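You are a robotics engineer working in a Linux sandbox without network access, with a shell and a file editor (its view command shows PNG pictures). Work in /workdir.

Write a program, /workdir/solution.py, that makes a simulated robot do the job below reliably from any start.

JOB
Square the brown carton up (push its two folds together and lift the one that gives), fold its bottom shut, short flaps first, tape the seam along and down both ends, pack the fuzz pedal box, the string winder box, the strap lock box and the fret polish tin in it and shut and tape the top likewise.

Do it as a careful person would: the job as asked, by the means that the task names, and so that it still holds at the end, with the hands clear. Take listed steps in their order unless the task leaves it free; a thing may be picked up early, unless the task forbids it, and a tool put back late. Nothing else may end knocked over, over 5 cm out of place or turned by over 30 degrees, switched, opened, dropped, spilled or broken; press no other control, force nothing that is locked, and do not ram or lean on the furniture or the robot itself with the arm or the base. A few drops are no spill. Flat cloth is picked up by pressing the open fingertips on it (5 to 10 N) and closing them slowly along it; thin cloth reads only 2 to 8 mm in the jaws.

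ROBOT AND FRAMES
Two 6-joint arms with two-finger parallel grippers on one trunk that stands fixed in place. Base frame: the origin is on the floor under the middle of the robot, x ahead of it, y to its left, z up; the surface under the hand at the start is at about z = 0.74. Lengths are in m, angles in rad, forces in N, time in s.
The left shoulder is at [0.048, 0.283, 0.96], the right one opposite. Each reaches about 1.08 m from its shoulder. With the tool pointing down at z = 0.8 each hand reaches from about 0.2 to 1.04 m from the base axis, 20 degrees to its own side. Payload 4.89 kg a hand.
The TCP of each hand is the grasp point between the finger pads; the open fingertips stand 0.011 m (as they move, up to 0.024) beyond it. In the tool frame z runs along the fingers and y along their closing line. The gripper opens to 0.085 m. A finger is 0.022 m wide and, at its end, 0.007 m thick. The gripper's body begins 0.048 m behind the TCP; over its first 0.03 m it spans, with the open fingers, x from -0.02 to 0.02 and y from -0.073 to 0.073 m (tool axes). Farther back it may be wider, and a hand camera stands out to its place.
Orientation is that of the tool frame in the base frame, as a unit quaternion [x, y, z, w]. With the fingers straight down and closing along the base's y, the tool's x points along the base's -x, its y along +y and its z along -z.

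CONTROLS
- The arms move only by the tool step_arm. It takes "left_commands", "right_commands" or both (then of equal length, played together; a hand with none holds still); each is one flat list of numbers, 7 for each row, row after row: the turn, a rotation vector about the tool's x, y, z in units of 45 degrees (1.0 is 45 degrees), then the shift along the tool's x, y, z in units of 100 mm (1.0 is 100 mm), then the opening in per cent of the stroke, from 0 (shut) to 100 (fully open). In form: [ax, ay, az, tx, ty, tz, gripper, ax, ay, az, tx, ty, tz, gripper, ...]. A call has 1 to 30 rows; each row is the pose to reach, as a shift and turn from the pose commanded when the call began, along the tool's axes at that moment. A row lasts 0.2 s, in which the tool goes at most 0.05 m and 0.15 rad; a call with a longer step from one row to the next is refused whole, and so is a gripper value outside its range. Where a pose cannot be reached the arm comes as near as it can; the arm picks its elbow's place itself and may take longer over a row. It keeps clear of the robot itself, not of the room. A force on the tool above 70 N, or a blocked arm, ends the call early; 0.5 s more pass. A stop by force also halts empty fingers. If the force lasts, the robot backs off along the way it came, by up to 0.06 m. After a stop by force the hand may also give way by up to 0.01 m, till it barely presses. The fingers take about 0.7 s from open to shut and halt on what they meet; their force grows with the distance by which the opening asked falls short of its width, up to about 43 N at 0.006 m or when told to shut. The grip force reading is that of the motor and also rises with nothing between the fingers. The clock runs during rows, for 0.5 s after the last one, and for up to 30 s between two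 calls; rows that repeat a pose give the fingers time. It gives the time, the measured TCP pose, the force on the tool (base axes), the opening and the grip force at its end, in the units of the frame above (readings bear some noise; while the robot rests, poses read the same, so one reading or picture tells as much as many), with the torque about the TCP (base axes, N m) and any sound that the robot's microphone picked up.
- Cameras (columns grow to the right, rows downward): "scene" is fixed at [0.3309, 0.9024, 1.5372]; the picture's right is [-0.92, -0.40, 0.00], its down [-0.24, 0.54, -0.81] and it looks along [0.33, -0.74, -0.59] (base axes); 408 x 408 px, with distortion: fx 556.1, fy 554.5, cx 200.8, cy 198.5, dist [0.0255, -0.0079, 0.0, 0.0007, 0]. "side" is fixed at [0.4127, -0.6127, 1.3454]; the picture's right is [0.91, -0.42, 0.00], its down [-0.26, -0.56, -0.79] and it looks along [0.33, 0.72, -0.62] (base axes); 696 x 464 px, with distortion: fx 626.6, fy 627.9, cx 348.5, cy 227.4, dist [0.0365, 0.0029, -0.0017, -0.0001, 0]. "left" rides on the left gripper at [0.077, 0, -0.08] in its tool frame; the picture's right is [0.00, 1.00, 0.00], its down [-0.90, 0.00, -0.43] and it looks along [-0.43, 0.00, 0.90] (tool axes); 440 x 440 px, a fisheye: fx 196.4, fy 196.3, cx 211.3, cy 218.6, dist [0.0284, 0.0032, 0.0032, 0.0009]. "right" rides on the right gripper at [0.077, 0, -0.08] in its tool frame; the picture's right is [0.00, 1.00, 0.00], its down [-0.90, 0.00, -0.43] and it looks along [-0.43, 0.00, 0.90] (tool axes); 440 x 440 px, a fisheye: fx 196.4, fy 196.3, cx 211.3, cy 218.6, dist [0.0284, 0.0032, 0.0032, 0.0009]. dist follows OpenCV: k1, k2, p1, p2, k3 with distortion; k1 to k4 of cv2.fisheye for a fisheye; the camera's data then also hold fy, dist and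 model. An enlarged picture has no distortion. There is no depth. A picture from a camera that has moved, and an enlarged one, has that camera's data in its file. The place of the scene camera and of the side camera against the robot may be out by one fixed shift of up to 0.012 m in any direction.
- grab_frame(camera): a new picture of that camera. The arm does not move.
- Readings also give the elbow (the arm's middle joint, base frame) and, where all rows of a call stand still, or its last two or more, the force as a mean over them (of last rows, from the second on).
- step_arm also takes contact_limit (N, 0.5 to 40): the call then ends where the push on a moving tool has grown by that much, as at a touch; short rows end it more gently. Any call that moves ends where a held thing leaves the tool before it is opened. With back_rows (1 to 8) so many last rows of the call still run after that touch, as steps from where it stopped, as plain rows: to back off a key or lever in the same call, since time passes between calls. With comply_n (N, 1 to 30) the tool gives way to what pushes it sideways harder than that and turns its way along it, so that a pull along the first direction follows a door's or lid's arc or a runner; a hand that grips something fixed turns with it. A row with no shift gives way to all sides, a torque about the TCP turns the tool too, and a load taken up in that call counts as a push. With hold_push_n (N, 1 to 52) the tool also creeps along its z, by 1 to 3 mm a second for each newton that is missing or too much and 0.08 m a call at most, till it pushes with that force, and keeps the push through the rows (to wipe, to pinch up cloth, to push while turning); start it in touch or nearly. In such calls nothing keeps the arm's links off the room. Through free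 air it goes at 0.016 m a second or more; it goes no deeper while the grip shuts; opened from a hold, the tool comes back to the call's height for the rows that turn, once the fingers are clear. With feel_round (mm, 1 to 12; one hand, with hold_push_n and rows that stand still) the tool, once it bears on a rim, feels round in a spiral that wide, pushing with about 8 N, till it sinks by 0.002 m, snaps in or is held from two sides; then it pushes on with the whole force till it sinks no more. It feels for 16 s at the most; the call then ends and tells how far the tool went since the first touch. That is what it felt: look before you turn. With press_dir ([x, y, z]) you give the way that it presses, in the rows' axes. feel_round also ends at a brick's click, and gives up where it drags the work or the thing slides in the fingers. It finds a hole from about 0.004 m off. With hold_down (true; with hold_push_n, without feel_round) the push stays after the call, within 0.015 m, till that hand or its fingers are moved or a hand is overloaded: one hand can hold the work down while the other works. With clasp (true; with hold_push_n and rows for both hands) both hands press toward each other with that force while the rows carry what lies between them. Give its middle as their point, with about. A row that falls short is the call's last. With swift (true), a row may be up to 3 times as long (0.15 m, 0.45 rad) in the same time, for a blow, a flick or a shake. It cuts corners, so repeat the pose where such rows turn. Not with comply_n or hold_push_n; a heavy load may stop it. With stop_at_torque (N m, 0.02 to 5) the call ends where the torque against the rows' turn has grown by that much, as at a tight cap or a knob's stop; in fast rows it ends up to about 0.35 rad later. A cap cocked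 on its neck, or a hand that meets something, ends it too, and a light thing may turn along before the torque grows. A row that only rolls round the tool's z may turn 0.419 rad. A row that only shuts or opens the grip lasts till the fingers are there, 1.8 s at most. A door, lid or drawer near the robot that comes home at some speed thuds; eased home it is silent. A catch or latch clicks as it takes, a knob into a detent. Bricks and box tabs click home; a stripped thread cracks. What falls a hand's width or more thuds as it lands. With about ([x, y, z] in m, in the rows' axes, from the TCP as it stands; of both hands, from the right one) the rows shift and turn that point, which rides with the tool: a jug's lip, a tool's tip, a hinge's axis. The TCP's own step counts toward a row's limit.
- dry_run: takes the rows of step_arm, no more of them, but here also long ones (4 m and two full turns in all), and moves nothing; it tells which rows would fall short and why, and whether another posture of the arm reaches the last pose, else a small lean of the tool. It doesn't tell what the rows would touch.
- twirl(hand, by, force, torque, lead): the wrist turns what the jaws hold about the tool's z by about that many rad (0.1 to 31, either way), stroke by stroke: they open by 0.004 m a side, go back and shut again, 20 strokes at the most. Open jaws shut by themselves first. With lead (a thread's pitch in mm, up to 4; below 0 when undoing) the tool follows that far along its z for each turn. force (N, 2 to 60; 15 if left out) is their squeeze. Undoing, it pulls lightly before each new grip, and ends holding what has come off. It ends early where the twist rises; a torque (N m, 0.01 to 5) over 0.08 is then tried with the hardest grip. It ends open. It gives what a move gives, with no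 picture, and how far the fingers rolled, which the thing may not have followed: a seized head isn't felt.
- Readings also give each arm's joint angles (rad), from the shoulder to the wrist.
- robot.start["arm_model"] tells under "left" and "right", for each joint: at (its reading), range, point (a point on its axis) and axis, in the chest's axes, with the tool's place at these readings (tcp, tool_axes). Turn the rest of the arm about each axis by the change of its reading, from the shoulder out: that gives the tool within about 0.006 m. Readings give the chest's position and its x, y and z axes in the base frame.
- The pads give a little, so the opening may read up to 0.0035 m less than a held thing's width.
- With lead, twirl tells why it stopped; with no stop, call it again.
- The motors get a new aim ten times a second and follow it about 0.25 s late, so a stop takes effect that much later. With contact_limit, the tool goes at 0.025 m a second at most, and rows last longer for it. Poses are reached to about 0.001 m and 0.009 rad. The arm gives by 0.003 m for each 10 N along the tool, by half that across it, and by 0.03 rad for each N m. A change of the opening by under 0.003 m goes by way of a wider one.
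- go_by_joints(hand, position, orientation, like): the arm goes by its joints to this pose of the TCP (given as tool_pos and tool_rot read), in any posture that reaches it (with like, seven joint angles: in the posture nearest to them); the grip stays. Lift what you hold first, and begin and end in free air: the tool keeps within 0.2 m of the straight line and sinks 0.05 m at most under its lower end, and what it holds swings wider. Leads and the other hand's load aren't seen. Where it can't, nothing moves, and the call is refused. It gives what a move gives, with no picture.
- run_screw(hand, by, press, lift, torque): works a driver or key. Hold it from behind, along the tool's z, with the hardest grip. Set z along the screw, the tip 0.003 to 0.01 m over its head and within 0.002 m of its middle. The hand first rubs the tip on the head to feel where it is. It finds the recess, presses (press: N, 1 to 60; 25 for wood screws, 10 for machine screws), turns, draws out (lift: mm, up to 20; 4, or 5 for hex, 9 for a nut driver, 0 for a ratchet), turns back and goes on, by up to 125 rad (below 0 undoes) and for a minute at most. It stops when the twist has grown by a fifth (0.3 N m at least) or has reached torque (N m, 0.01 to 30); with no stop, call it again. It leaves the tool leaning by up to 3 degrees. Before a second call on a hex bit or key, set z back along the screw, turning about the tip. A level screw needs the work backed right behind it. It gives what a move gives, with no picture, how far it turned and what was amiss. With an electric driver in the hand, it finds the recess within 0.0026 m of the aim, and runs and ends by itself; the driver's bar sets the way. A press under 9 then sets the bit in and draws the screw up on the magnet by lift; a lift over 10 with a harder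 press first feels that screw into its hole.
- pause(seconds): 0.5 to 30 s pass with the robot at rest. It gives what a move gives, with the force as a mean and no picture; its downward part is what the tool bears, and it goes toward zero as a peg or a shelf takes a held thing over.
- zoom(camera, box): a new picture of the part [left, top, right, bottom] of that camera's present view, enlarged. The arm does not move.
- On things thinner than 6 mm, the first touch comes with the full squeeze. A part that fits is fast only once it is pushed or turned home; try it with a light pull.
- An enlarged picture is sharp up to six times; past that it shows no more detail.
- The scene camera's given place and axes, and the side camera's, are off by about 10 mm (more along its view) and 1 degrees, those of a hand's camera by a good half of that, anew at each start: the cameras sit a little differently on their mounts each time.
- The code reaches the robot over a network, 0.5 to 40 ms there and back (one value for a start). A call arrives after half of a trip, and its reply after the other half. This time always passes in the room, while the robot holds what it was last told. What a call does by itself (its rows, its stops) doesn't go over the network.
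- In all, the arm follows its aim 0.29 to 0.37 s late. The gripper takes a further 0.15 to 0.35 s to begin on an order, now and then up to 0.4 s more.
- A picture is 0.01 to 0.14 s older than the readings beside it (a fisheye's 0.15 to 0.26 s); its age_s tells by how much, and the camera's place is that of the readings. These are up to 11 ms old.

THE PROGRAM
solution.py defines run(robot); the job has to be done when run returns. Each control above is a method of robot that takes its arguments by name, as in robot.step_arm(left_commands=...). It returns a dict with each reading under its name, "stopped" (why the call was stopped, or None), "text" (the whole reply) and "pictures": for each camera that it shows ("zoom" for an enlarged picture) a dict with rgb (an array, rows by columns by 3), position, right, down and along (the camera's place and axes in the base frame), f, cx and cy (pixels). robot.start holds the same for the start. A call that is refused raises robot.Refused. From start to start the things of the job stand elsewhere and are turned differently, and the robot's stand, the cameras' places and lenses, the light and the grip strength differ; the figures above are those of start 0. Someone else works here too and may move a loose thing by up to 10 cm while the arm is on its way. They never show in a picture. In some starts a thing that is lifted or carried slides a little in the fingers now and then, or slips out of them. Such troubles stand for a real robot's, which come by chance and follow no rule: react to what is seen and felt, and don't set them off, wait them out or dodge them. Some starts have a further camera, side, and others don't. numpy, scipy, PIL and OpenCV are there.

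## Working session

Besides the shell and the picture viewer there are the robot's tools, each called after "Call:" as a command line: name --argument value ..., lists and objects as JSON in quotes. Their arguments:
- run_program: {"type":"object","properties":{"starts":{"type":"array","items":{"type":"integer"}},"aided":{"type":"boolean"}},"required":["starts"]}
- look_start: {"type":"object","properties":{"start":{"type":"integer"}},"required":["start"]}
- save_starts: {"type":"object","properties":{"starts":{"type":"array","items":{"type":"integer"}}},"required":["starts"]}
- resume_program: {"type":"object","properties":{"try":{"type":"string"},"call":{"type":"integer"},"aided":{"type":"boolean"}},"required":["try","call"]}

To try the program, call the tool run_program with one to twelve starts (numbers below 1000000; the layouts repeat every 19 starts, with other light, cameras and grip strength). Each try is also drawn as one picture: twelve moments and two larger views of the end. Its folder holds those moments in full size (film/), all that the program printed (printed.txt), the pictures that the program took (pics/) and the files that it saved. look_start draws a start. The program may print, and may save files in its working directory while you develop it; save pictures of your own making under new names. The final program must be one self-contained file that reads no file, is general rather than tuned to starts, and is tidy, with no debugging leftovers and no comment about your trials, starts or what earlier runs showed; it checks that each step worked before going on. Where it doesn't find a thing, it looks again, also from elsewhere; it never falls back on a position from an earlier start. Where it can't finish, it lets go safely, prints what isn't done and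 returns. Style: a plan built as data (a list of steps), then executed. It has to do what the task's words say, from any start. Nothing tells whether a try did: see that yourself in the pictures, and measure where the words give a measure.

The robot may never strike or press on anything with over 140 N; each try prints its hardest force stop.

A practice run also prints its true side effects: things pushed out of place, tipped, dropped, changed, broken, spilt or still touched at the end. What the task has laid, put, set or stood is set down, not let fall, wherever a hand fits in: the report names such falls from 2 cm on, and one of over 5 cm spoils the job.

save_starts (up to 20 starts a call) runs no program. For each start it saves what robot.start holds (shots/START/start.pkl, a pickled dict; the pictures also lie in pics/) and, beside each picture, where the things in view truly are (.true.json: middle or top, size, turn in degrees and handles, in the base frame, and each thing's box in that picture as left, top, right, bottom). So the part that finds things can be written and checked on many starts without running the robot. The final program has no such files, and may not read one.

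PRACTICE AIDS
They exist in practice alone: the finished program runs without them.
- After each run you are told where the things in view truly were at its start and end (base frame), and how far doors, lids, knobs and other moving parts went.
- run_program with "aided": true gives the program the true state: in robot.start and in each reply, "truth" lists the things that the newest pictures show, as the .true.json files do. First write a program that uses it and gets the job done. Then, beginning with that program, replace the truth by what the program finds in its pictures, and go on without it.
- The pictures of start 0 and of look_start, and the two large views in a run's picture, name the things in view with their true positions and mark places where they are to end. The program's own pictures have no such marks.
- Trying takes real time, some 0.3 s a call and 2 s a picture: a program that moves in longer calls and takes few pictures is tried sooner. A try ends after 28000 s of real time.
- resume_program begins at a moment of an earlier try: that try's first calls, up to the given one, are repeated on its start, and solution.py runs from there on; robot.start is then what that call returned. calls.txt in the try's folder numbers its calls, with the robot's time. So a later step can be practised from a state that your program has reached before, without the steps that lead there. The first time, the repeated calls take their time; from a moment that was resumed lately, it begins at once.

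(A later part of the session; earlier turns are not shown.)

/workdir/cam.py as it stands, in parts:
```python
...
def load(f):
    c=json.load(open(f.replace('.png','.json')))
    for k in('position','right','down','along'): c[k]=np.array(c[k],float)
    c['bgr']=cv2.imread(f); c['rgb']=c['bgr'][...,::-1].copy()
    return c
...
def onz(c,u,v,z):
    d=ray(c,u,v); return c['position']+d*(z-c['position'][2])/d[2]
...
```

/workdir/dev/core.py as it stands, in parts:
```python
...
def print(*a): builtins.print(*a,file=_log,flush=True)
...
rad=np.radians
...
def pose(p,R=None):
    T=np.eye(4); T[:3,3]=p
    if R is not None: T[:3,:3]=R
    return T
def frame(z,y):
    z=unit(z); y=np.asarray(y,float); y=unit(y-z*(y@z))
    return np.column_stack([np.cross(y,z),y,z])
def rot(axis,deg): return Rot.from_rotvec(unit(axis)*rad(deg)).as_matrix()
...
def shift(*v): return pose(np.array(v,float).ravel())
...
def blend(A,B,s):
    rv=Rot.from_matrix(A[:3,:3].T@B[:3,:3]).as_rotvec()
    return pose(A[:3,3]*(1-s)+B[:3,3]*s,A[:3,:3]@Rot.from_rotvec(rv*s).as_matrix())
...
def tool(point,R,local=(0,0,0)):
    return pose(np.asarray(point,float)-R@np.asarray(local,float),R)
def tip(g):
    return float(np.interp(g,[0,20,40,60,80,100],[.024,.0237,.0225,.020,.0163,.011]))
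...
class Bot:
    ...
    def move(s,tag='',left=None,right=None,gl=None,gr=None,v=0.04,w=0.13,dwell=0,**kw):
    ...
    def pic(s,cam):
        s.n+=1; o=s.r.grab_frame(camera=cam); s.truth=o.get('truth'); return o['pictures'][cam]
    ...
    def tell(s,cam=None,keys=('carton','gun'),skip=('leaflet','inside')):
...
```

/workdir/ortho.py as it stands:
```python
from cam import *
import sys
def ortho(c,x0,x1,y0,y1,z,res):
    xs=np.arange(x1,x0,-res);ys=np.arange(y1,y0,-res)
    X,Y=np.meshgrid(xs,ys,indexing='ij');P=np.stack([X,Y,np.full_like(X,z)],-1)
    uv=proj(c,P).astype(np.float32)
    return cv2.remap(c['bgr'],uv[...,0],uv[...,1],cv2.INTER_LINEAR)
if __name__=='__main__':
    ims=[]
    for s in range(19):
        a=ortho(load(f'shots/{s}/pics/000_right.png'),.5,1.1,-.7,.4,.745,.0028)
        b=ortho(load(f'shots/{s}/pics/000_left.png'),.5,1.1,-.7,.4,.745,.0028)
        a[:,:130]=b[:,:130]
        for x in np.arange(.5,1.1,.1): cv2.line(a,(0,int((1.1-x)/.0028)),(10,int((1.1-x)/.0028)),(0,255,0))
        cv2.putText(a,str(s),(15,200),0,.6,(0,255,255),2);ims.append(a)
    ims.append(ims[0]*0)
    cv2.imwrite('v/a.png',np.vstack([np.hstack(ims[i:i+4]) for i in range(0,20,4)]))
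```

View /workdir/v/a.png

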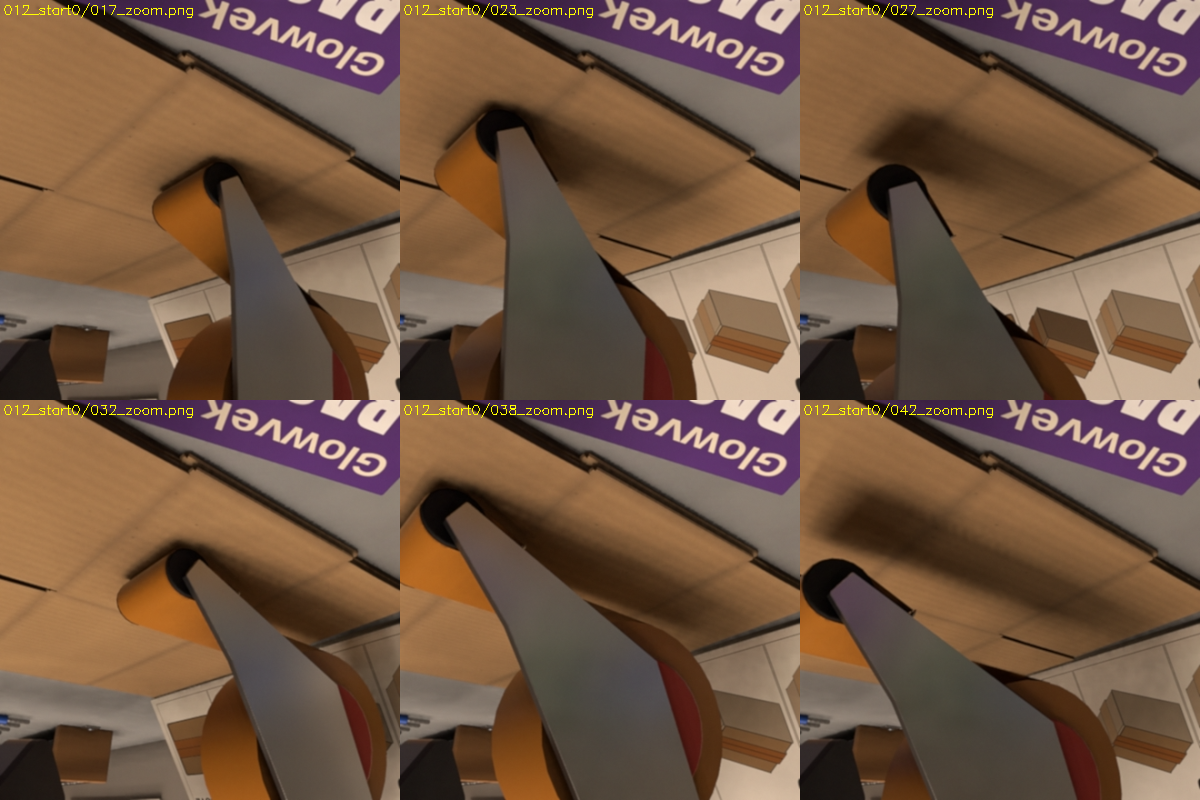

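```bash
cd /workdir; cat > lay.py <<'E'
import json,glob,numpy as np
from cam import *
from ortho import ortho
def things(s):
    th={}
    for f in glob.glob(f'/workdir/shots/{s}/pics/*.true.json'):
        for t in json.load(open(f))['things']: th.setdefault(t['name'],[]).append(t)
    return th
if __name__=='__main__':
    c=load('shots/0/pics/000_left.png'); print(onz(c,240,14,.74),onz(c,240,150,.74),onz(c,238,330,.74))
    for s in range(19):
        th=things(s)
        ks=sorted({tuple(t['centre'][:2]) for n in('bass knob',) for t in th.get(n,[])})
        a=ortho(load(f'shots/{s}/pics/000_right.png'),.45,.8,-.62,-.45,.74,.002).astype(float).mean(2)
        p=np.median(a,1); e=.8-.002*np.argmin(np.diff(cv2.GaussianBlur(np.log(p+20)[:,None],(1,5),0).ravel()))
        i=th['brown carton inside'][0]; y=np.radians(i['yaw']+90)
        print(s,round(e,3),ks[:1],'carton',np.round(np.array(i['top'][:2])+.045*np.array([np.cos(y),np.sin(y)]),3),i['yaw']+90)
E
python3 lay.py
```

```text
[0.23949912 0.29353939 0.74      ] [0.50511952 0.2951806  0.74      ] [1.05159677 0.33128905 0.74      ]
0 0.602 [(0.596, 0.355)] carton [ 0.763 -0.03 ] 0.0
1 0.698 [(0.696, 0.305)] carton [ 0.863 -0.08 ] 0.0
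2 0.608 [(0.596, 0.205)] carton [ 0.757 -0.158] 5.0
3 0.588 [(0.652, 0.36)] carton [ 0.763 -0.08 ] 0.0
4 0.55 [(0.546, 0.305)] carton [ 0.68  -0.084] 14.0
5 0.6 [(0.596, 0.305)] carton [ 0.763 -0.08 ] 0.0
6 0.638 [(0.646, 0.255)] carton [ 0.813 -0.13 ] 0.0
7 0.546 [(0.546, 0.355)] carton [ 0.698 -0.035] -15.0
8 0.59 [(0.596, 0.205)] carton [ 0.763 -0.209] -9.0
9 0.586 [(0.596, 0.255)] carton [ 0.763 -0.13 ] 0.0
10 0.544 [(0.546, 0.205)] carton [ 0.713 -0.18 ] 0.0
11 0.592 [(0.596, 0.255)] carton [ 0.763 -0.13 ] 0.0
12 0.594 [(0.596, 0.155)] carton [ 0.718 -0.23 ] 2.0
13 0.69 [(0.696, 0.255)] carton [ 0.809 -0.157] 9.0
14 0.696 [(0.696, 0.305)] carton [ 0.848 -0.121] -13.0
15 0.546 [(0.546, 0.205)] carton [ 0.713 -0.18 ] 0.0
16 0.596 [(0.596, 0.255)] carton [ 0.741 -0.128] -9.0
17 0.64 [(0.646, 0.155)] carton [ 0.739 -0.225] 12.0
18 0.636 [(0.646, 0.355)] carton [ 0.812 -0.048] -6.0
```

```bash
cd /workdir; cat > dev/sq.py <<'E'
def left_stop(C,y,lean,z=-0.001):
    return C@tool([0,y,z+0.014*np.sin(rad(lean))],frame([0,-np.sin(rad(lean)),-np.cos(rad(lean))],Y),[0,-0.007,tip(0)])
def right_push(C,y,z,lean):
    return C@tool([0,y,z],frame([0,-np.sin(rad(lean)),-np.cos(rad(lean))],Y),[0,0.007,tip(0)-0.010])
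def open_tube(b,C,C1):
    b.move('over',left=left_stop(C,0.112,9,0.1),right=right_push(C,-0.252,0.12,10),gl=0,gr=0)
    b.move('down',left=left_stop(C,0.112,9),right=right_push(C,-0.252,0.012,10),v=0.02)
    b.move('in',left=left_stop(C,0.094,9),right=right_push(C,-0.236,0.012,10),v=0.003)
    b.move('push',left=left_stop(C,0.086,9),right=right_push(C,-0.228,0.032,10),v=0.003);b.tell(keys=('right wall',))
    def st(a,pre,s):
        K=blend(C,C1,s)
        return left_stop(K,0.1-pre,max(9,a-45)),right_push(K,-0.101-0.14*np.cos(rad(a))+pre,0.003+0.14*np.sin(rad(a))+0.0045+0.002,10+a*0.2)
    P=[st(*k) for k in[(18,.007,0),(30,.003,0),(40,.002,.1),(50,.001,.4),(60,.001,.7),(70,.001,1),(80,.001,1)]]
    b.move('lift',left=[p[0] for p in P],right=[p[1] for p in P],v=0.008);b.tell('right')
    P=[st(*k) for k in[(70,0,1),(60,-.001,1),(50,-.002,1),(40,-.003,1),(35,-.006,1),(35,-.02,1)]]
    b.move('ease',left=[p[0] for p in P],right=[p[1] for p in P],v=0.01);b.tell()
def wall_pinch(C,theta,s=0.095,depth=0.025,tilt=5):
    """hand on the right bottom flap; C lies on its front wall"""
    u=np.array([0,-np.cos(rad(theta)),np.sin(rad(theta))]); n=np.array([0,-np.sin(rad(theta)),-np.cos(rad(theta))])
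    p=np.array([-0.12+depth,-0.1,0.003])+u*s+n*0.0015
    return C@pose(p,frame(X*np.cos(rad(tilt))-u*np.sin(rad(tilt)),-n))
def truth_carton(b):
    tr={t['name']:t for t in b.o['truth']}
    c=tr['brown carton inside']
    return pose([c['top'][0],c['top'][1],0.74],rot(Z,c['yaw']+90))@shift(0.045,0,0)
def truth_theta(b):
    for t in b.o['truth']:
        if 'wall' in t['name']: return 180-t['now'] if 'back' in t['name'] else t['now']
E
cat > dev/e3.py <<'E'
def run(robot):
    b=Bot(robot)
    C=truth_carton(b); C1=pose([0.69,-0.08,0.74])
    open_tube(b,C,C1)
    b.move('away',left=pose([0.60,0.22,0.95],frame([0.4,-0.7,-0.6],[1,0.6,0])),right=shift(-0.02,-0.02,0.06)@b.T['right'],gl=100)
    b.tell('left')
    C=truth_carton(b); th=truth_theta(b)
    pre=wall_pinch(C,th)@shift(0,0,-0.08)
    b.move('round',right=[pose([0.5,-0.3,0.92],frame([0.6,0,-0.8],Y)),pre],gr=45)
    b.move('in',right=wall_pinch(C,th),v=0.02); b.pic('right')
    b.move('pinch',gr=0,dwell=4);b.tell()
    for top in(90,110,125,140):
        b.move('roll',right=[wall_pinch(C,a) for a in np.linspace(th,top,8)[1:]],dwell=3);b.tell('left',keys=('wall',))
        back=top-45
        b.move('roll',right=[wall_pinch(C,a) for a in np.linspace(top,back,5)[1:]],dwell=3);b.tell(keys=('wall',))
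        b.move('let',gr=70,dwell=4);b.tell()
        C=truth_carton(b); th=truth_theta(b)
        b.move('re',right=wall_pinch(C,th));b.move('pinch',gr=0,dwell=4)
E
./mk dev/sq.py dev/e3.py
```

```text
(no output)
```

Call:
run_program --starts '[0]' --aided true

```text
start 0: the program ran to its end; ended at 68 s after 37 calls; force stops 0; side effects: none; picture: runs/013_start0/film.png
truly, at the start (base frame, m): brown carton middle [0.763, -0.03, 0.742], turned -90.0 degrees; fuzz pedal box middle [0.68, 0.146, 0.761], turned -159.0 degrees; brown carton inside top [0.718, -0.03, 0.813], turned -90.0 degrees; string winder box middle [0.904, 0.191, 0.755], turned -164.0 degrees; strap lock box middle [0.656, 0.241, 0.753], turned -92.0 degrees; fret polish tin middle [0.8, 0.198, 0.755], turned -60.0 degrees; bridge saddle middle [0.54, 0.355, 0.749], turned -90.0 degrees; brown carton back bottom flap middle [0.677, -0.17, 0.751], turned to 0.0 degrees (shut 90.0, open 0.0); bass knob middle [0.596, 0.355, 0.749], turned -90.0 degrees; brown carton right bottom flap middle [0.681, -0.2, 0.744], turned to -0.0 degrees (shut 90.0, open 0.0); brown carton back wall middle [0.763, -0.17, 0.751], turned to 178.0 degrees (shut 90.0, open 0.0); brown carton right wall middle [0.763, -0.2, 0.744], turned to 2.0 degrees (shut 90.0, open 0.0); bridge saddle middle [0.54, 0.41, 0.749], turned -90.0 degrees; bridge thumb nut middle [0.596, 0.41, 0.75], turned -90.0 degrees; bass knob middle [0.652, 0.41, 0.749], turned -90.0 degrees; red tape gun middle [0.809, -0.373, 0.769], turned 5.0 degrees
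truly, at the end (base frame, m): brown carton middle [0.692, -0.08, 0.742], turned -90.0 degrees; fuzz pedal box middle [0.678, 0.165, 0.761], turned -160.0 degrees; brown carton inside top [0.648, -0.08, 0.813], turned -90.0 degrees; string winder box middle [0.904, 0.191, 0.755], turned -164.0 degrees; strap lock box middle [0.656, 0.241, 0.753], turned -92.0 degrees; fret polish tin middle [0.8, 0.198, 0.755], turned -60.0 degrees; brown carton back bottom flap middle [0.607, -0.211, 0.794], turned to 1.0 degrees (shut 90.0, open 0.0); brown carton right bottom flap middle [0.611, -0.246, 0.766], turned to -0.0 degrees (shut 90.0, open 0.0); brown carton back wall middle [0.693, -0.211, 0.795], turned to 159.5 degrees (shut 90.0, open 0.0); brown carton right wall middle [0.693, -0.246, 0.766], turned to 20.5 degrees (shut 90.0, open 0.0); brown carton front bottom flap middle [0.606, -0.08, 0.742], turned to 0.1 degrees (shut 90.0, open 0.0); brown carton left bottom flap middle [0.61, -0.045, 0.77], turned to 0.0 degrees (shut 90.0, open 0.0); brown carton back top flap middle [0.779, -0.21, 0.795], turned to 0.0 degrees (shut 90.0, open 0.0); brown carton left wall middle [0.692, -0.045, 0.77], turned to 20.5 degrees (shut 90.0, open 0.0); brown carton right top flap middle [0.776, -0.245, 0.766], turned to -0.0 degrees (shut 90.0, open 0.0); brown carton front top flap middle [0.779, -0.079, 0.742], turned to 0.0 degrees (shut 90.0, open 0.0)
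truly, parts that move: brown carton back bottom flap turns from 90 (shut) to 0 (open) degrees: 0 at the start, 0 to 1 on the way, 1 at the end; brown carton right bottom flap turns from 90 (shut) to 0 (open) degrees: -0 at the start, -0 to -0 on the way, -0 at the end; brown carton back wall turns from 90 (shut) to 0 (open) degrees: 178 at the start, 101.3 to 178 on the way, 159.5 at the end; brown carton right wall turns from 90 (shut) to 0 (open) degrees: 2 at the start, 2 to 78.7 on the way, 20.5 at the end; brown carton left wall turns from 90 (shut) to 0 (open) degrees: 2 at the start, 2 to 78.7 on the way, 20.5 at the end; brown carton left top flap turns from 90 (shut) to 0 (open) degrees: 0 at the start, 0 to 0 on the way, 0 at the end; brown carton left bottom flap turns from 90 (shut) to 0 (open) degrees: 0 at the start, 0 to 0 on the way, 0 at the end; brown carton right top flap turns from 90 (shut) to 0 (open) degrees: -0 at the start, -0 to -0 on the way, -0 at the end
```

```bash
cd /workdir; d=$(./show . 4 300); cat $d/log.txt | cut -c1-200 | grep -v stopped
```

```text
[1] over  l:(765,91,866) e2.6/0.5 F(1.1,-0.5,-0.7) M(0.01,-0.03,0.00) g0 r:(762,-287,876) e1.3/0.3 F(0.8,-0.7,-0.2) M(-0.01,0.00,-0.01) g0
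[2] down  l:(764,93,766) e1.9/0.3 F(-0.5,-0.7,0.0) M(-0.01,0.02,-0.02) g0 r:(762,-287,768) e1.9/0.3 F(0.3,-0.1,-0.8) M(0.00,-0.02,0.00) g0
[3] in  l:(764,80,765) e5.7/0.6 F(-2.6,15.2,2.6) M(0.25,0.01,0.02) g0 r:(763,-276,768) e6.0/0.6 F(-0.2,-17.4,3.7) M(-0.21,-0.04,-0.10) g0
[4] push  l:(764,76,765) e9.1/1.1 F(-1.6,25.1,3.4) M(0.46,0.01,0.01) g0 r:(765,-270,788) e7.9/1.2 F(0.1,-23.1,2.0) M(-0.51,0.04,0.04) g0
   TRUTH riW=8
[5] lift  l:(690,38,767) e4.2/1.3 F(-1.6,-1.7,7.3) M(0.78,0.06,0.17) g0 r:(690,-205,905) e2.5/0.3 F(1.0,-3.1,3.1) M(-0.04,-0.01,-0.01) g0
   TRUTH C@[0.691, -0.082, 0.742],y-89.0,t0 babo=0 bato=0 baW=101 frto=0 lebo=0 leto=0 leW=79 ribo=-0 rito=-0 riW=79
[7] ease  l:(691,51,764) e1.4/0.3 F(0.3,-0.9,0.4) M(0.01,-0.01,0.00) g0 r:(692,-318,846) e1.7/0.0 F(-0.4,0.5,-0.8) M(0.03,0.05,-0.03) g0
   TRUTH C@[0.692, -0.08, 0.742],y-89.0,t0 babo=0 bato=0 baW=151 frto=0 lebo=0 leto=0 leW=29 ribo=-0 rito=-0 riW=29
[8] away  l:(602,221,952) e2.3/0.4 F(-0.8,0.3,0.4) M(-0.03,0.00,0.00) g85 r:(670,-337,905) e1.1/0.1 F(0.4,0.6,-0.2) M(-0.01,0.02,-0.01) g0
   TRUTH C@[0.692, -0.08, 0.742],y-89.0,t0 babo=0 bato=0 baW=151 ribo=-0 rito=-0 riW=29 red tape gun@[0.809, -0.373, 0.769],y5.0,t0
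[10] round  r:(514,-284,843) e54.0/31.0 F(1.2,-0.7,0.1) M(0.01,0.02,0.02) g38
    >> right hand out of reach, approached as far as the arm can: row 13 (row 13: joint 4 at its end (1 is at the shoulder); short by 0.006 m and 0.052 rad)
[11] in  r:(519,-282,841) e98.9/30.1 F(0.6,0.3,-0.2) M(0.01,0.00,0.00) g38
    >> right hand out of reach, approached as far as the arm can: row 1 (row 1: joint 4 at its end (1 is at the shoulder); short by 0.013 m and 0.07 rad)
[13] pinch  r:(519,-282,841) e0.1/0.0 F(0.2,0.0,0.0) M(0.03,0.00,0.00) g0
   TRUTH C@[0.692, -0.08, 0.742],y-89.0,t0 babo=0 bato=0 baW=151 frbo=0 lebo=0 ribo=-0 rito=-0 riW=29
[14] roll  r:(524,-281,840) e123.1/43.9 F(-0.7,0.4,0.4) M(0.04,-0.01,0.00) g0
    >> right hand out of reach, approached as far as the arm can: row 1 (row 1: joint 4 at its end (1 is at the shoulder); short by 0.018 m and 0.087 rad)
   TRUTH baW=151 riW=29
[16] roll  r:(600,-207,836) e51.3/31.1 F(0.2,-0.4,0.0) M(0.00,-0.03,0.02) g0
    >> right hand out of reach, approached as far as the arm can: row 6 (row 6: joint 4 at its end (1 is at the shoulder); short by 0.006 m and 0.052 rad)
   TRUTH baW=151 leW=29 riW=29
[17] let  r:(600,-207,835) e1.1/0.1 F(-0.0,0.0,0.1) M(0.01,0.02,0.04) g59
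   TRUTH C@[0.692, -0.08, 0.742],y-89.0,t0 babo=0 bato=0 baW=153 frbo=0 frto=0 lebo=0 leW=27 ribo=-0 rito=-0 riW=27
[18] re  r:(602,-210,832) e73.7/45.3 F(0.6,0.0,-0.1) M(-0.02,0.00,0.03) g59
    >> right hand out of reach, approached as far as the arm can: row 1 (row 1: joint 4 at its end (1 is at the shoulder); short by 0.008 m and 0.07 rad)
[19] pinch  r:(602,-210,832) e0.0/0.2 F(-0.1,-0.1,0.0) M(0.00,0.03,-0.01) g0
[20] roll  r:(603,-213,830) e62.5/40.8 F(0.4,1.2,0.2) M(0.01,-0.01,0.01) g0
    >> right hand out of reach, approached as far as the arm can: row 1 (row 1: joint 4 at its end (1 is at the shoulder); short by 0.007 m and 0.052 rad)
   TRUTH baW=156 leW=24 riW=24
[22] roll  r:(599,-205,837) e20.2/10.4 F(-0.1,-0.5,-0.8) M(-0.03,-0.01,0.03) g0
    >> right hand out of reach, approached as far as the arm can: row 9 (row 9: joint 4 at its end (1 is at the shoulder); short by 0.009 m and 0.087 rad)
   TRUTH baW=156 leW=24 riW=24
[23] let  r:(599,-205,837) e0.0/0.2 F(0.1,-0.1,-0.0) M(0.01,-0.03,0.01) g60
   TRUTH C@[0.692, -0.08, 0.742],y-89.0,t0 babo=0 bato=0 baW=156 frbo=0 frto=0 lebo=0 leW=24 ribo=-0 rito=-0 riW=24
[24] re  r:(601,-209,834) e79.8/47.5 F(-0.6,1.2,-0.5) M(0.03,0.02,0.04) g60
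    >> right hand out of reach, approached as far as the arm can: row 1 (row 1: joint 4 at its end (1 is at the shoulder); short by 0.008 m and 0.07 rad)
[25] pinch  r:(601,-209,834) e0.1/0.0 F(-0.1,-0.1,0.3) M(-0.01,0.02,0.05) g0
[26] roll  r:(603,-213,831) e84.6/56.4 F(-0.3,-0.7,0.7) M(0.00,0.00,-0.02) g0
    >> right hand out of reach, approached as far as the arm can: row 1 (row 1: joint 4 at its end (1 is at the shoulder); short by 0.008 m and 0.052 rad)
   TRUTH baW=156 leW=24 riW=24
[28] roll  r:(602,-200,837) e2.7/0.2 F(-0.1,-0.1,0.1) M(-0.04,0.00,0.01) g0
   TRUTH baW=156 leW=24 riW=24
[29] let  r:(602,-200,837) e2.7/0.2 F(0.1,-0.0,0.1) M(0.05,0.03,0.02) g59
   TRUTH C@[0.692, -0.08, 0.742],y-89.0,t0 babo=0 bato=0 baW=156 frbo=0 frto=0 lebo=0 leW=24 ribo=-0 rito=-0 riW=24
[30] re  r:(601,-205,833) e82.4/50.8 F(-0.3,-0.9,-0.2) M(-0.03,0.01,-0.01) g59
    >> right hand out of reach, approached as far as the arm can: row 1 (row 1: joint 4 at its end (1 is at the shoulder); short by 0.004 m and 0.035 rad)
[31] pinch  r:(602,-205,833) e0.9/0.0 F(0.1,0.0,-0.0) M(0.00,-0.04,-0.01) g0
[32] roll  r:(603,-209,831) e102.5/68.1 F(0.6,-1.5,0.7) M(0.00,-0.01,-0.01) g0
    >> right hand out of reach, approached as far as the arm can: row 1 (row 1: joint 4 at its end (1 is at the shoulder); short by 0.007 m and 0.052 rad)
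   TRUTH baW=156 leW=24 riW=24
[34] roll  r:(600,-176,839) e2.0/0.3 F(-0.1,-0.0,-0.1) M(0.04,-0.03,0.00) g0
   TRUTH baW=160 leW=20 riW=20
[35] let  r:(600,-176,839) e1.9/0.3 F(0.1,0.3,0.0) M(0.01,-0.02,0.03) g59
   TRUTH C@[0.692, -0.08, 0.742],y-90.0,t0 babo=1 bato=0 baW=160 frbo=0 frto=0 lebo=0 leW=20 ribo=-0 rito=-0 riW=20
[36] re  r:(601,-200,822) e84.1/54.3 F(-1.2,0.0,-1.1) M(0.02,0.01,0.00) g59
    >> right hand out of reach, approached as far as the arm can: row 4 (row 4: joint 4 at its end (1 is at the shoulder); short by 0.012 m and 0.122 rad)
[37] pinch  r:(601,-200,822) e0.1/0.1 F(0.1,0.2,0.0) M(-0.01,-0.01,0.03) g0
```

View /workdir/v/a.png

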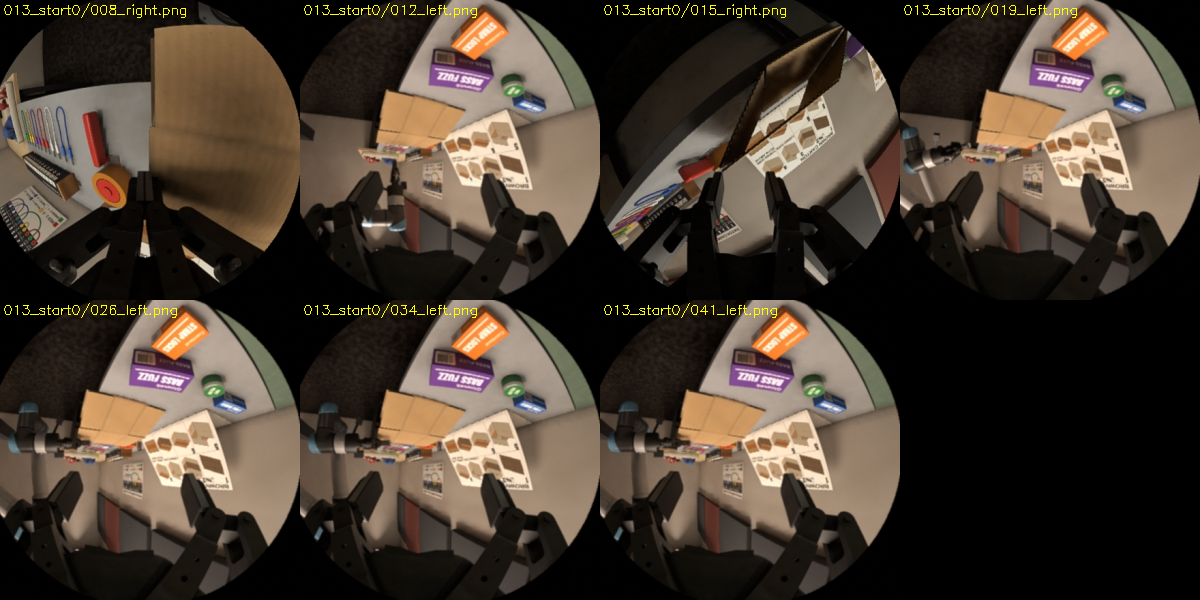

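```bash
cd /workdir; ls; ls runs dev; cat dev/core.py; cat mk show
```

```text
__pycache__
cam.py
dev
lay.py
lib0.py
m1.py
mk
mont.py
ortho.py
pics
runs
shots
show
solution.py
start0
tr.py
v
dev:
core.py
e1.py
e2.py
e3.py
gun.py
sq.py

runs:
002_start0
003_start0
004_start0
005_start0
006_start0
007_start0
008_start0
008_start5
008_start9
009_start0
010_start0
011_start0
012_start0
013_start0
import numpy as np, cv2, json
from scipy.spatial.transform import Rotation as Rot
np.set_printoptions(precision=4,suppress=True,linewidth=200)
import builtins
_log=open('log.txt','w')
def print(*a): builtins.print(*a,file=_log,flush=True)
HANDS=('left','right')
X,Y,Z=np.eye(3)
rad=np.radians
def fmt(v,n=3): return '('+','.join(f'{x:.{n}f}' for x in np.ravel(v))+')'
def unit(v):
    v=np.asarray(v,float); return v/np.linalg.norm(v)
def pose(p,R=None):
    T=np.eye(4); T[:3,3]=p
    if R is not None: T[:3,:3]=R
    return T
def frame(z,y):
    z=unit(z); y=np.asarray(y,float); y=unit(y-z*(y@z))
    return np.column_stack([np.cross(y,z),y,z])
def rot(axis,deg): return Rot.from_rotvec(unit(axis)*rad(deg)).as_matrix()
def about(p,axis,deg):
    R=rot(axis,deg); p=np.asarray(p,float); return pose(p-R@p,R)
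def shift(*v): return pose(np.array(v,float).ravel())
def at(T,p): return np.asarray(p,float)@T[:3,:3].T+T[:3,3]
def inv(T): return np.linalg.inv(T)
def blend(A,B,s):
    rv=Rot.from_matrix(A[:3,:3].T@B[:3,:3]).as_rotvec()
    return pose(A[:3,3]*(1-s)+B[:3,3]*s,A[:3,:3]@Rot.from_rotvec(rv*s).as_matrix())
def apart(A,B):
    return np.linalg.norm(A[:3,3]-B[:3,3]),Rot.from_matrix(A[:3,:3].T@B[:3,:3]).magnitude()
def tool(point,R,local=(0,0,0)):
    return pose(np.asarray(point,float)-R@np.asarray(local,float),R)
def tip(g):
    return float(np.interp(g,[0,20,40,60,80,100],[.024,.0237,.0225,.020,.0163,.011]))
DOWN=frame(-Z,Y)
class Bot:
    def __init__(s,robot,grips=None):
        s.r=robot; s.o=robot.start; s.n=0
        s.T={h:s.measured(h) for h in HANDS}
        s.g={h:min(100,round(s.o[h+'_finger_gap']/.085*100)) for h in HANDS}
        if grips: s.g.update(grips)
        s.verbose=True
    def measured(s,h): return pose(s.o[h+'_tool_pos'],Rot.from_quat(s.o[h+'_tool_rot']).as_matrix())
    def force(s,h): return np.array(s.o.get(h+'_mean force',s.o[h+'_ft_force']))
    def torque(s,h): return np.array(s.o[h+'_ft_torque'])
    def gap(s,h): return s.o[h+'_finger_gap']
    def play(s,rows,tag='',**kw):
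        n=len(next(iter(rows.values())))
        for i in range(0,n,30):
            args={}
            for h,rs in rows.items():
                B=inv(s.T[h]); flat=[]
                for T,g in rs[i:i+30]:
                    D=B@T
                    flat+=list(Rot.from_matrix(D[:3,:3]).as_rotvec()/(np.pi/4))+list(D[:3,3]*10)+[g]
                args[h+'_commands']=[float(v) for v in flat]
            s.o=s.r.step_arm(**args,**kw); s.n+=1
            msg=''
            for h,rs in rows.items():
                s.T[h],s.g[h]=rs[i:i+30][-1]
                d,a=apart(s.T[h],s.measured(h))
                msg+=f" {h[0]}:{fmt(s.measured(h)[:3,3]*1000,0)} e{d*1000:.1f}/{np.degrees(a):.1f} F{fmt(s.force(h),1)} M{fmt(s.torque(h),2)} g{s.gap(h)*1000:.0f}"
            if s.verbose: print(f"[{s.n}] {tag}",msg)
            for ln in s.o['text'].split('\n'):
                if ln.split(':')[0].replace('left_','').replace('right_','') not in('time','tool_pos','tool_rot','ft_force','ft_torque','finger_gap','gripper_force','joint angles','elbow','chest position','chest axes','mean force','stops so far') and 'joints allow' not in ln and s.verbose: print('    >>',ln[:400])
            if s.o['stopped'] or 'hold_push_n' in kw or 'short' in s.o['text']:
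                for h in rows: s.T[h]=s.measured(h)
                if s.o['stopped']: return False
        return True
    def move(s,tag='',left=None,right=None,gl=None,gr=None,v=0.04,w=0.13,dwell=0,**kw):
        goals={}
        for h,t,g in(('left',left,gl),('right',right,gr)):
            if t is None and g is None: continue
            if t is None: t=[s.T[h]]
            if isinstance(t,np.ndarray): t=[t]
            goals[h]=([s.T[h]]+list(t),s.g[h] if g is None else g)
        m=max(len(t) for t,_ in goals.values())
        rows={h:[] for h in goals}
        for k in range(1,m):
            seg={h:(t[min(k-1,len(t)-1)],t[min(k,len(t)-1)]) for h,(t,_) in goals.items()}
            n=max(1,max(int(np.ceil(max(apart(*q)[0]/v,apart(*q)[1]/w)-1e-6)) for q in seg.values()))
            for h in goals: rows[h]+=[(blend(*seg[h],(i+1)/n),goals[h][1]) for i in range(n)]
        for h in rows: rows[h]+=[rows[h][-1]]*dwell
        return s.play(rows,tag,**kw)
    def pic(s,cam):
        s.n+=1; o=s.r.grab_frame(camera=cam); s.truth=o.get('truth'); return o['pictures'][cam]
    def zoomat(s,cam,P,half):
        c=s.r.start['pictures'].get(cam) if cam in('scene','side') else None
        if c is None: c=s.pic(cam)
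        u,v=proj(c,P); H,W=c['rgb'].shape[:2]
        u=min(max(u,half),W-half); v=min(max(v,half),H-half); s.n+=1
        o=s.r.zoom(camera=cam,box=[int(u-half),int(v-half),int(u+half),int(v+half)]); s.truth=o.get('truth')
        return o['pictures']['zoom']
    def tell(s,cam=None,keys=('carton','gun'),skip=('leaflet','inside')):
        if cam: s.pic(cam); tr=s.truth
        else: tr=s.o.get('truth')
        out=[]
        for t in sorted(tr or [],key=lambda t:t['name']):
            if any(k in t['name'] for k in keys) and not any(k in t['name'] for k in skip):
                n=t['name'].replace('brown carton','C')
                if 'now' in t: out.append(''.join(w[:2] for w in n.split()[1:-1])+('W' if 'wall' in n else '')+f"={t['now']:.0f}")
                else: out.append(f"{n}@{t.get('centre',t.get('top'))},y{t.get('yaw')},t{t.get('tilt')}")
        print('   TRUTH',' '.join(out))
def proj(c,P):
    d=np.asarray(P,float)-c['position']; x,y,z=d@c['right'],d@c['down'],d@c['along']
    if c.get('model')=='fisheye':
        r=np.hypot(x,y)+1e-12; t=np.arctan2(r,z); k=c['dist']
        td=t*(1+k[0]*t**2+k[1]*t**4+k[2]*t**6+k[3]*t**8)
        return np.stack([c['cx']+c['f']*td*x/r,c['cy']+c['fy']*td*y/r],-1)
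    z=np.maximum(z,1e-6)
    return np.stack([c['cx']+c['f']*x/z,c['cy']+c.get('fy',c['f'])*y/z],-1)
#!/bin/bash
cd /workdir; cat dev/core.py "$@" > solution.py; python3 -m py_compile solution.py
#!/bin/bash
# show PATTERN [cols] [height] [run]
cd /workdir; d=${4:-$(ls -d runs/* | tail -1)}; python3 mont.py v/a.png ${2:-4} ${3:-400} $(ls $d/pics/*.png | grep -v '/000_' | grep -E "$1"); echo $d
```

```bash
cd /workdir; cat dev/sq.py dev/gun.py; cat cam.py lay.py; nproc; free -g; python3 -c "
import pickle
s=pickle.load(open('shots/0/start.pkl','rb'))
print(s.keys()); import pprint; pprint.pprint(s['arm_model'])"
```

```text
def left_stop(C,y,lean,z=-0.001):
    return C@tool([0,y,z+0.014*np.sin(rad(lean))],frame([0,-np.sin(rad(lean)),-np.cos(rad(lean))],Y),[0,-0.007,tip(0)])
def right_push(C,y,z,lean):
    return C@tool([0,y,z],frame([0,-np.sin(rad(lean)),-np.cos(rad(lean))],Y),[0,0.007,tip(0)-0.010])
def open_tube(b,C,C1):
    b.move('over',left=left_stop(C,0.112,9,0.1),right=right_push(C,-0.252,0.12,10),gl=0,gr=0)
    b.move('down',left=left_stop(C,0.112,9),right=right_push(C,-0.252,0.012,10),v=0.02)
    b.move('in',left=left_stop(C,0.094,9),right=right_push(C,-0.236,0.012,10),v=0.003)
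    b.move('push',left=left_stop(C,0.086,9),right=right_push(C,-0.228,0.032,10),v=0.003);b.tell(keys=('right wall',))
    def st(a,pre,s):
        K=blend(C,C1,s)
        return left_stop(K,0.1-pre,max(9,a-45)),right_push(K,-0.101-0.14*np.cos(rad(a))+pre,0.003+0.14*np.sin(rad(a))+0.0045+0.002,10+a*0.2)
    P=[st(*k) for k in[(18,.007,0),(30,.003,0),(40,.002,.1),(50,.001,.4),(60,.001,.7),(70,.001,1),(80,.001,1)]]
    b.move('lift',left=[p[0] for p in P],right=[p[1] for p in P],v=0.008);b.tell('right')
    P=[st(*k) for k in[(70,0,1),(60,-.001,1),(50,-.002,1),(40,-.003,1),(35,-.006,1),(35,-.02,1)]]
    b.move('ease',left=[p[0] for p in P],right=[p[1] for p in P],v=0.01);b.tell()
def wall_pinch(C,theta,s=0.095,depth=0.025,tilt=5):
    """hand on the right bottom flap; C lies on its front wall"""
    u=np.array([0,-np.cos(rad(theta)),np.sin(rad(theta))]); n=np.array([0,-np.sin(rad(theta)),-np.cos(rad(theta))])
    p=np.array([-0.12+depth,-0.1,0.003])+u*s+n*0.0015
    return C@pose(p,frame(X*np.cos(rad(tilt))-u*np.sin(rad(tilt)),-n))
def truth_carton(b):
    tr={t['name']:t for t in b.o['truth']}
    c=tr['brown carton inside']
    return pose([c['top'][0],c['top'][1],0.74],rot(Z,c['yaw']+90))@shift(0.045,0,0)
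def truth_theta(b):
    for t in b.o['truth']:
        if 'wall' in t['name']: return 180-t['now'] if 'back' in t['name'] else t['now']
ROLLER=np.array([0.235,-0.0335,0.0])
def gun_grasp(tilt,x=0.03,z=0.002):
    return pose([x,0,z],frame([np.sin(rad(tilt)),0,-np.cos(rad(tilt))],Y))
def gun_at(centre,travel,lean):
    """lean>0: handle trails"""
    t=unit(travel); zg=np.cross(-Z,-t)
    xg=-Z*np.cos(rad(lean))+t*np.sin(rad(lean))
    return tool(centre,np.column_stack([xg,np.cross(zg,xg),zg]),ROLLER)
import json,numpy as np,cv2
def load(f):
    c=json.load(open(f.replace('.png','.json')))
    for k in('position','right','down','along'): c[k]=np.array(c[k],float)
    c['bgr']=cv2.imread(f); c['rgb']=c['bgr'][...,::-1].copy()
    return c
def proj(c,P):
    d=np.asarray(P,float)-c['position']; x,y,z=d@c['right'],d@c['down'],d@c['along']
    if c.get('model')=='fisheye':
        r=np.hypot(x,y)+1e-12; t=np.arctan2(r,z); k=c['dist']
        td=t*(1+k[0]*t**2+k[1]*t**4+k[2]*t**6+k[3]*t**8)
        return np.stack([c['cx']+c['f']*td*x/r,c['cy']+c['fy']*td*y/r],-1)
    z=np.maximum(z,1e-6); x=x/z;y=y/z
    if c.get('model')=='radial':
        k=c['dist']; r2=x*x+y*y; s=1+k[0]*r2+k[1]*r2*r2
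        x,y=x*s+2*k[2]*x*y+k[3]*(r2+2*x*x),y*s+k[2]*(r2+2*y*y)+2*k[3]*x*y
    return np.stack([c['cx']+c['f']*x,c['cy']+c.get('fy',c['f'])*y],-1)
def ray(c,u,v):
    x=(u-c['cx'])/c['f']; y=(v-c['cy'])/c.get('fy',c['f'])
    if c.get('model')=='fisheye':
        td=np.hypot(x,y); t=td;k=c['dist']
        for _ in range(10): t=td/(1+k[0]*t**2+k[1]*t**4+k[2]*t**6+k[3]*t**8)
        d=np.sin(t)*(x*c['right']+y*c['down'])/td+np.cos(t)*c['along']
    else: d=x*c['right']+y*c['down']+c['along']
    return d/np.linalg.norm(d)
def onz(c,u,v,z):
    d=ray(c,u,v); return c['position']+d*(z-c['position'][2])/d[2]
def tri(obs):
    A=np.zeros((3,3));b=np.zeros(3)
    for c,u,v in obs:
        d=ray(c,u,v);M=np.eye(3)-np.outer(d,d);A+=M;b+=M@c['position']
    return np.linalg.solve(A,b)
import json,glob,numpy as np
from cam import *
from ortho import ortho
def things(s):
    th={}
    for f in glob.glob(f'/workdir/shots/{s}/pics/*.true.json'):
        for t in json.load(open(f))['things']: th.setdefault(t['name'],[]).append(t)
    return th
if __name__=='__main__':
    c=load('shots/0/pics/000_left.png'); print(onz(c,240,14,.74),onz(c,240,150,.74),onz(c,238,330,.74))
    for s in range(19):
        th=things(s)
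        ks=sorted({tuple(t['centre'][:2]) for n in('bass knob',) for t in th.get(n,[])})
        a=ortho(load(f'shots/{s}/pics/000_right.png'),.45,.8,-.62,-.45,.74,.002).astype(float).mean(2)
        p=np.median(a,1); e=.8-.002*np.argmin(np.diff(cv2.GaussianBlur(np.log(p+20)[:,None],(1,5),0).ravel()))
        i=th['brown carton inside'][0]; y=np.radians(i['yaw']+90)
        print(s,round(e,3),ks[:1],'carton',np.round(np.array(i['top'][:2])+.045*np.array([np.cos(y),np.sin(y)]),3),i['yaw']+90)
2
               total        used        free      shared  buff/cache   available
Mem:               3           0           3           0           0           3
Swap:              0           0           0
dict_keys(['stopped', 'text', 'time', 'left_tool_pos', 'left_tool_rot', 'left_ft_force', 'left_ft_torque', 'left_finger_gap', 'left_gripper_force', 'left_joint angles', 'left_elbow', 'right_tool_pos', 'right_tool_rot', 'right_ft_force', 'right_ft_torque', 'right_finger_gap', 'right_gripper_force', 'right_joint angles', 'right_elbow', 'chest position', 'chest axes', 'pictures', 'arm_model'])
{'left': {'at': [0.08814, 0.06248, 0.0, 1.81235, 1.87518, 1.57045, 0.08831],
          'axis': [[0.0, 0.0, -1.0],
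                   [0.088, 0.9961, 0.0],
                   [0.0, 0.0, 0.0],
                   [0.088, 0.9961, 0.0],
                   [-0.088, -0.9961, 0.0],
                   [0.9961, -0.088, 0.0003],
                   [-0.0003, 0.0004, 1.0]],
          'point': [[0.06, 0.42, 0.0],
                    [0.0479, 0.2825, 0.0],
                    [0.0479, 0.2825, 0.0],
                    [0.0858, 0.4107, 0.4242],
                    [0.4584, 0.3778, 0.3068],
                    [0.4472, 0.2513, 0.3068],
                    [0.5469, 0.2424, 0.2069]],
          'range': [[-2.96706, 2.96706],
                    [-1.65806, 1.95477],
                    [0.0, 0.0],
                    [0.03491, 2.86234],
                    [-1.15192, 4.76475],
                    [-2.96706, 2.96706],
                    [-3.05433, 3.05433]],
          'slides': [False, False, False, False, False, False, False],
          'tcp': [0.5469, 0.2424, 0.0648],
          'tool_axes': [[-1.0, -0.0002, -0.0003],
                        [-0.0002, 1.0, -0.0004],
                        [0.0003, -0.0004, -1.0]]},
 'right': {'at': [0.07732, 0.33475, 0.0, 1.43152, 1.76645, 1.5708, 0.07732],
           'axis': [[0.0, 0.0, 1.0],
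                    [-0.0773, 0.997, 0.0],
                    [0.0, 0.0, 0.0],
                    [-0.0773, 0.997, 0.0],
                    [0.0773, -0.997, 0.0],
                    [-0.997, -0.0773, 0.0],
                    [0.0, 0.0001, -1.0]],
           'point': [[0.06, -0.42, 0.0],
                     [0.0493, -0.2824, 0.0],
                     [0.0493, -0.2824, 0.0],
                     [0.1987, -0.4022, 0.4014],
                     [0.5821, -0.3725, 0.3252],
                     [0.5722, -0.2459, 0.3252],
                     [0.6719, -0.2382, 0.2252]],
           'range': [[-2.96706, 2.96706],
                     [-1.65806, 1.95477],
                     [0.0, 0.0],
                     [0.03491, 2.86234],
                     [-1.15192, 4.76475],
                     [-2.96706, 2.96706],
                     [-3.05433, 3.05433]],
           'slides': [False, False, False, False, False, False, False],
           'tcp': [0.6719, -0.2382, 0.0832],
           'tool_axes': [[-1.0, 0.0, 0.0],
                         [0.0, 1.0, 0.0001],
                         [0.0, 0.0001, -1.0]]}}
```

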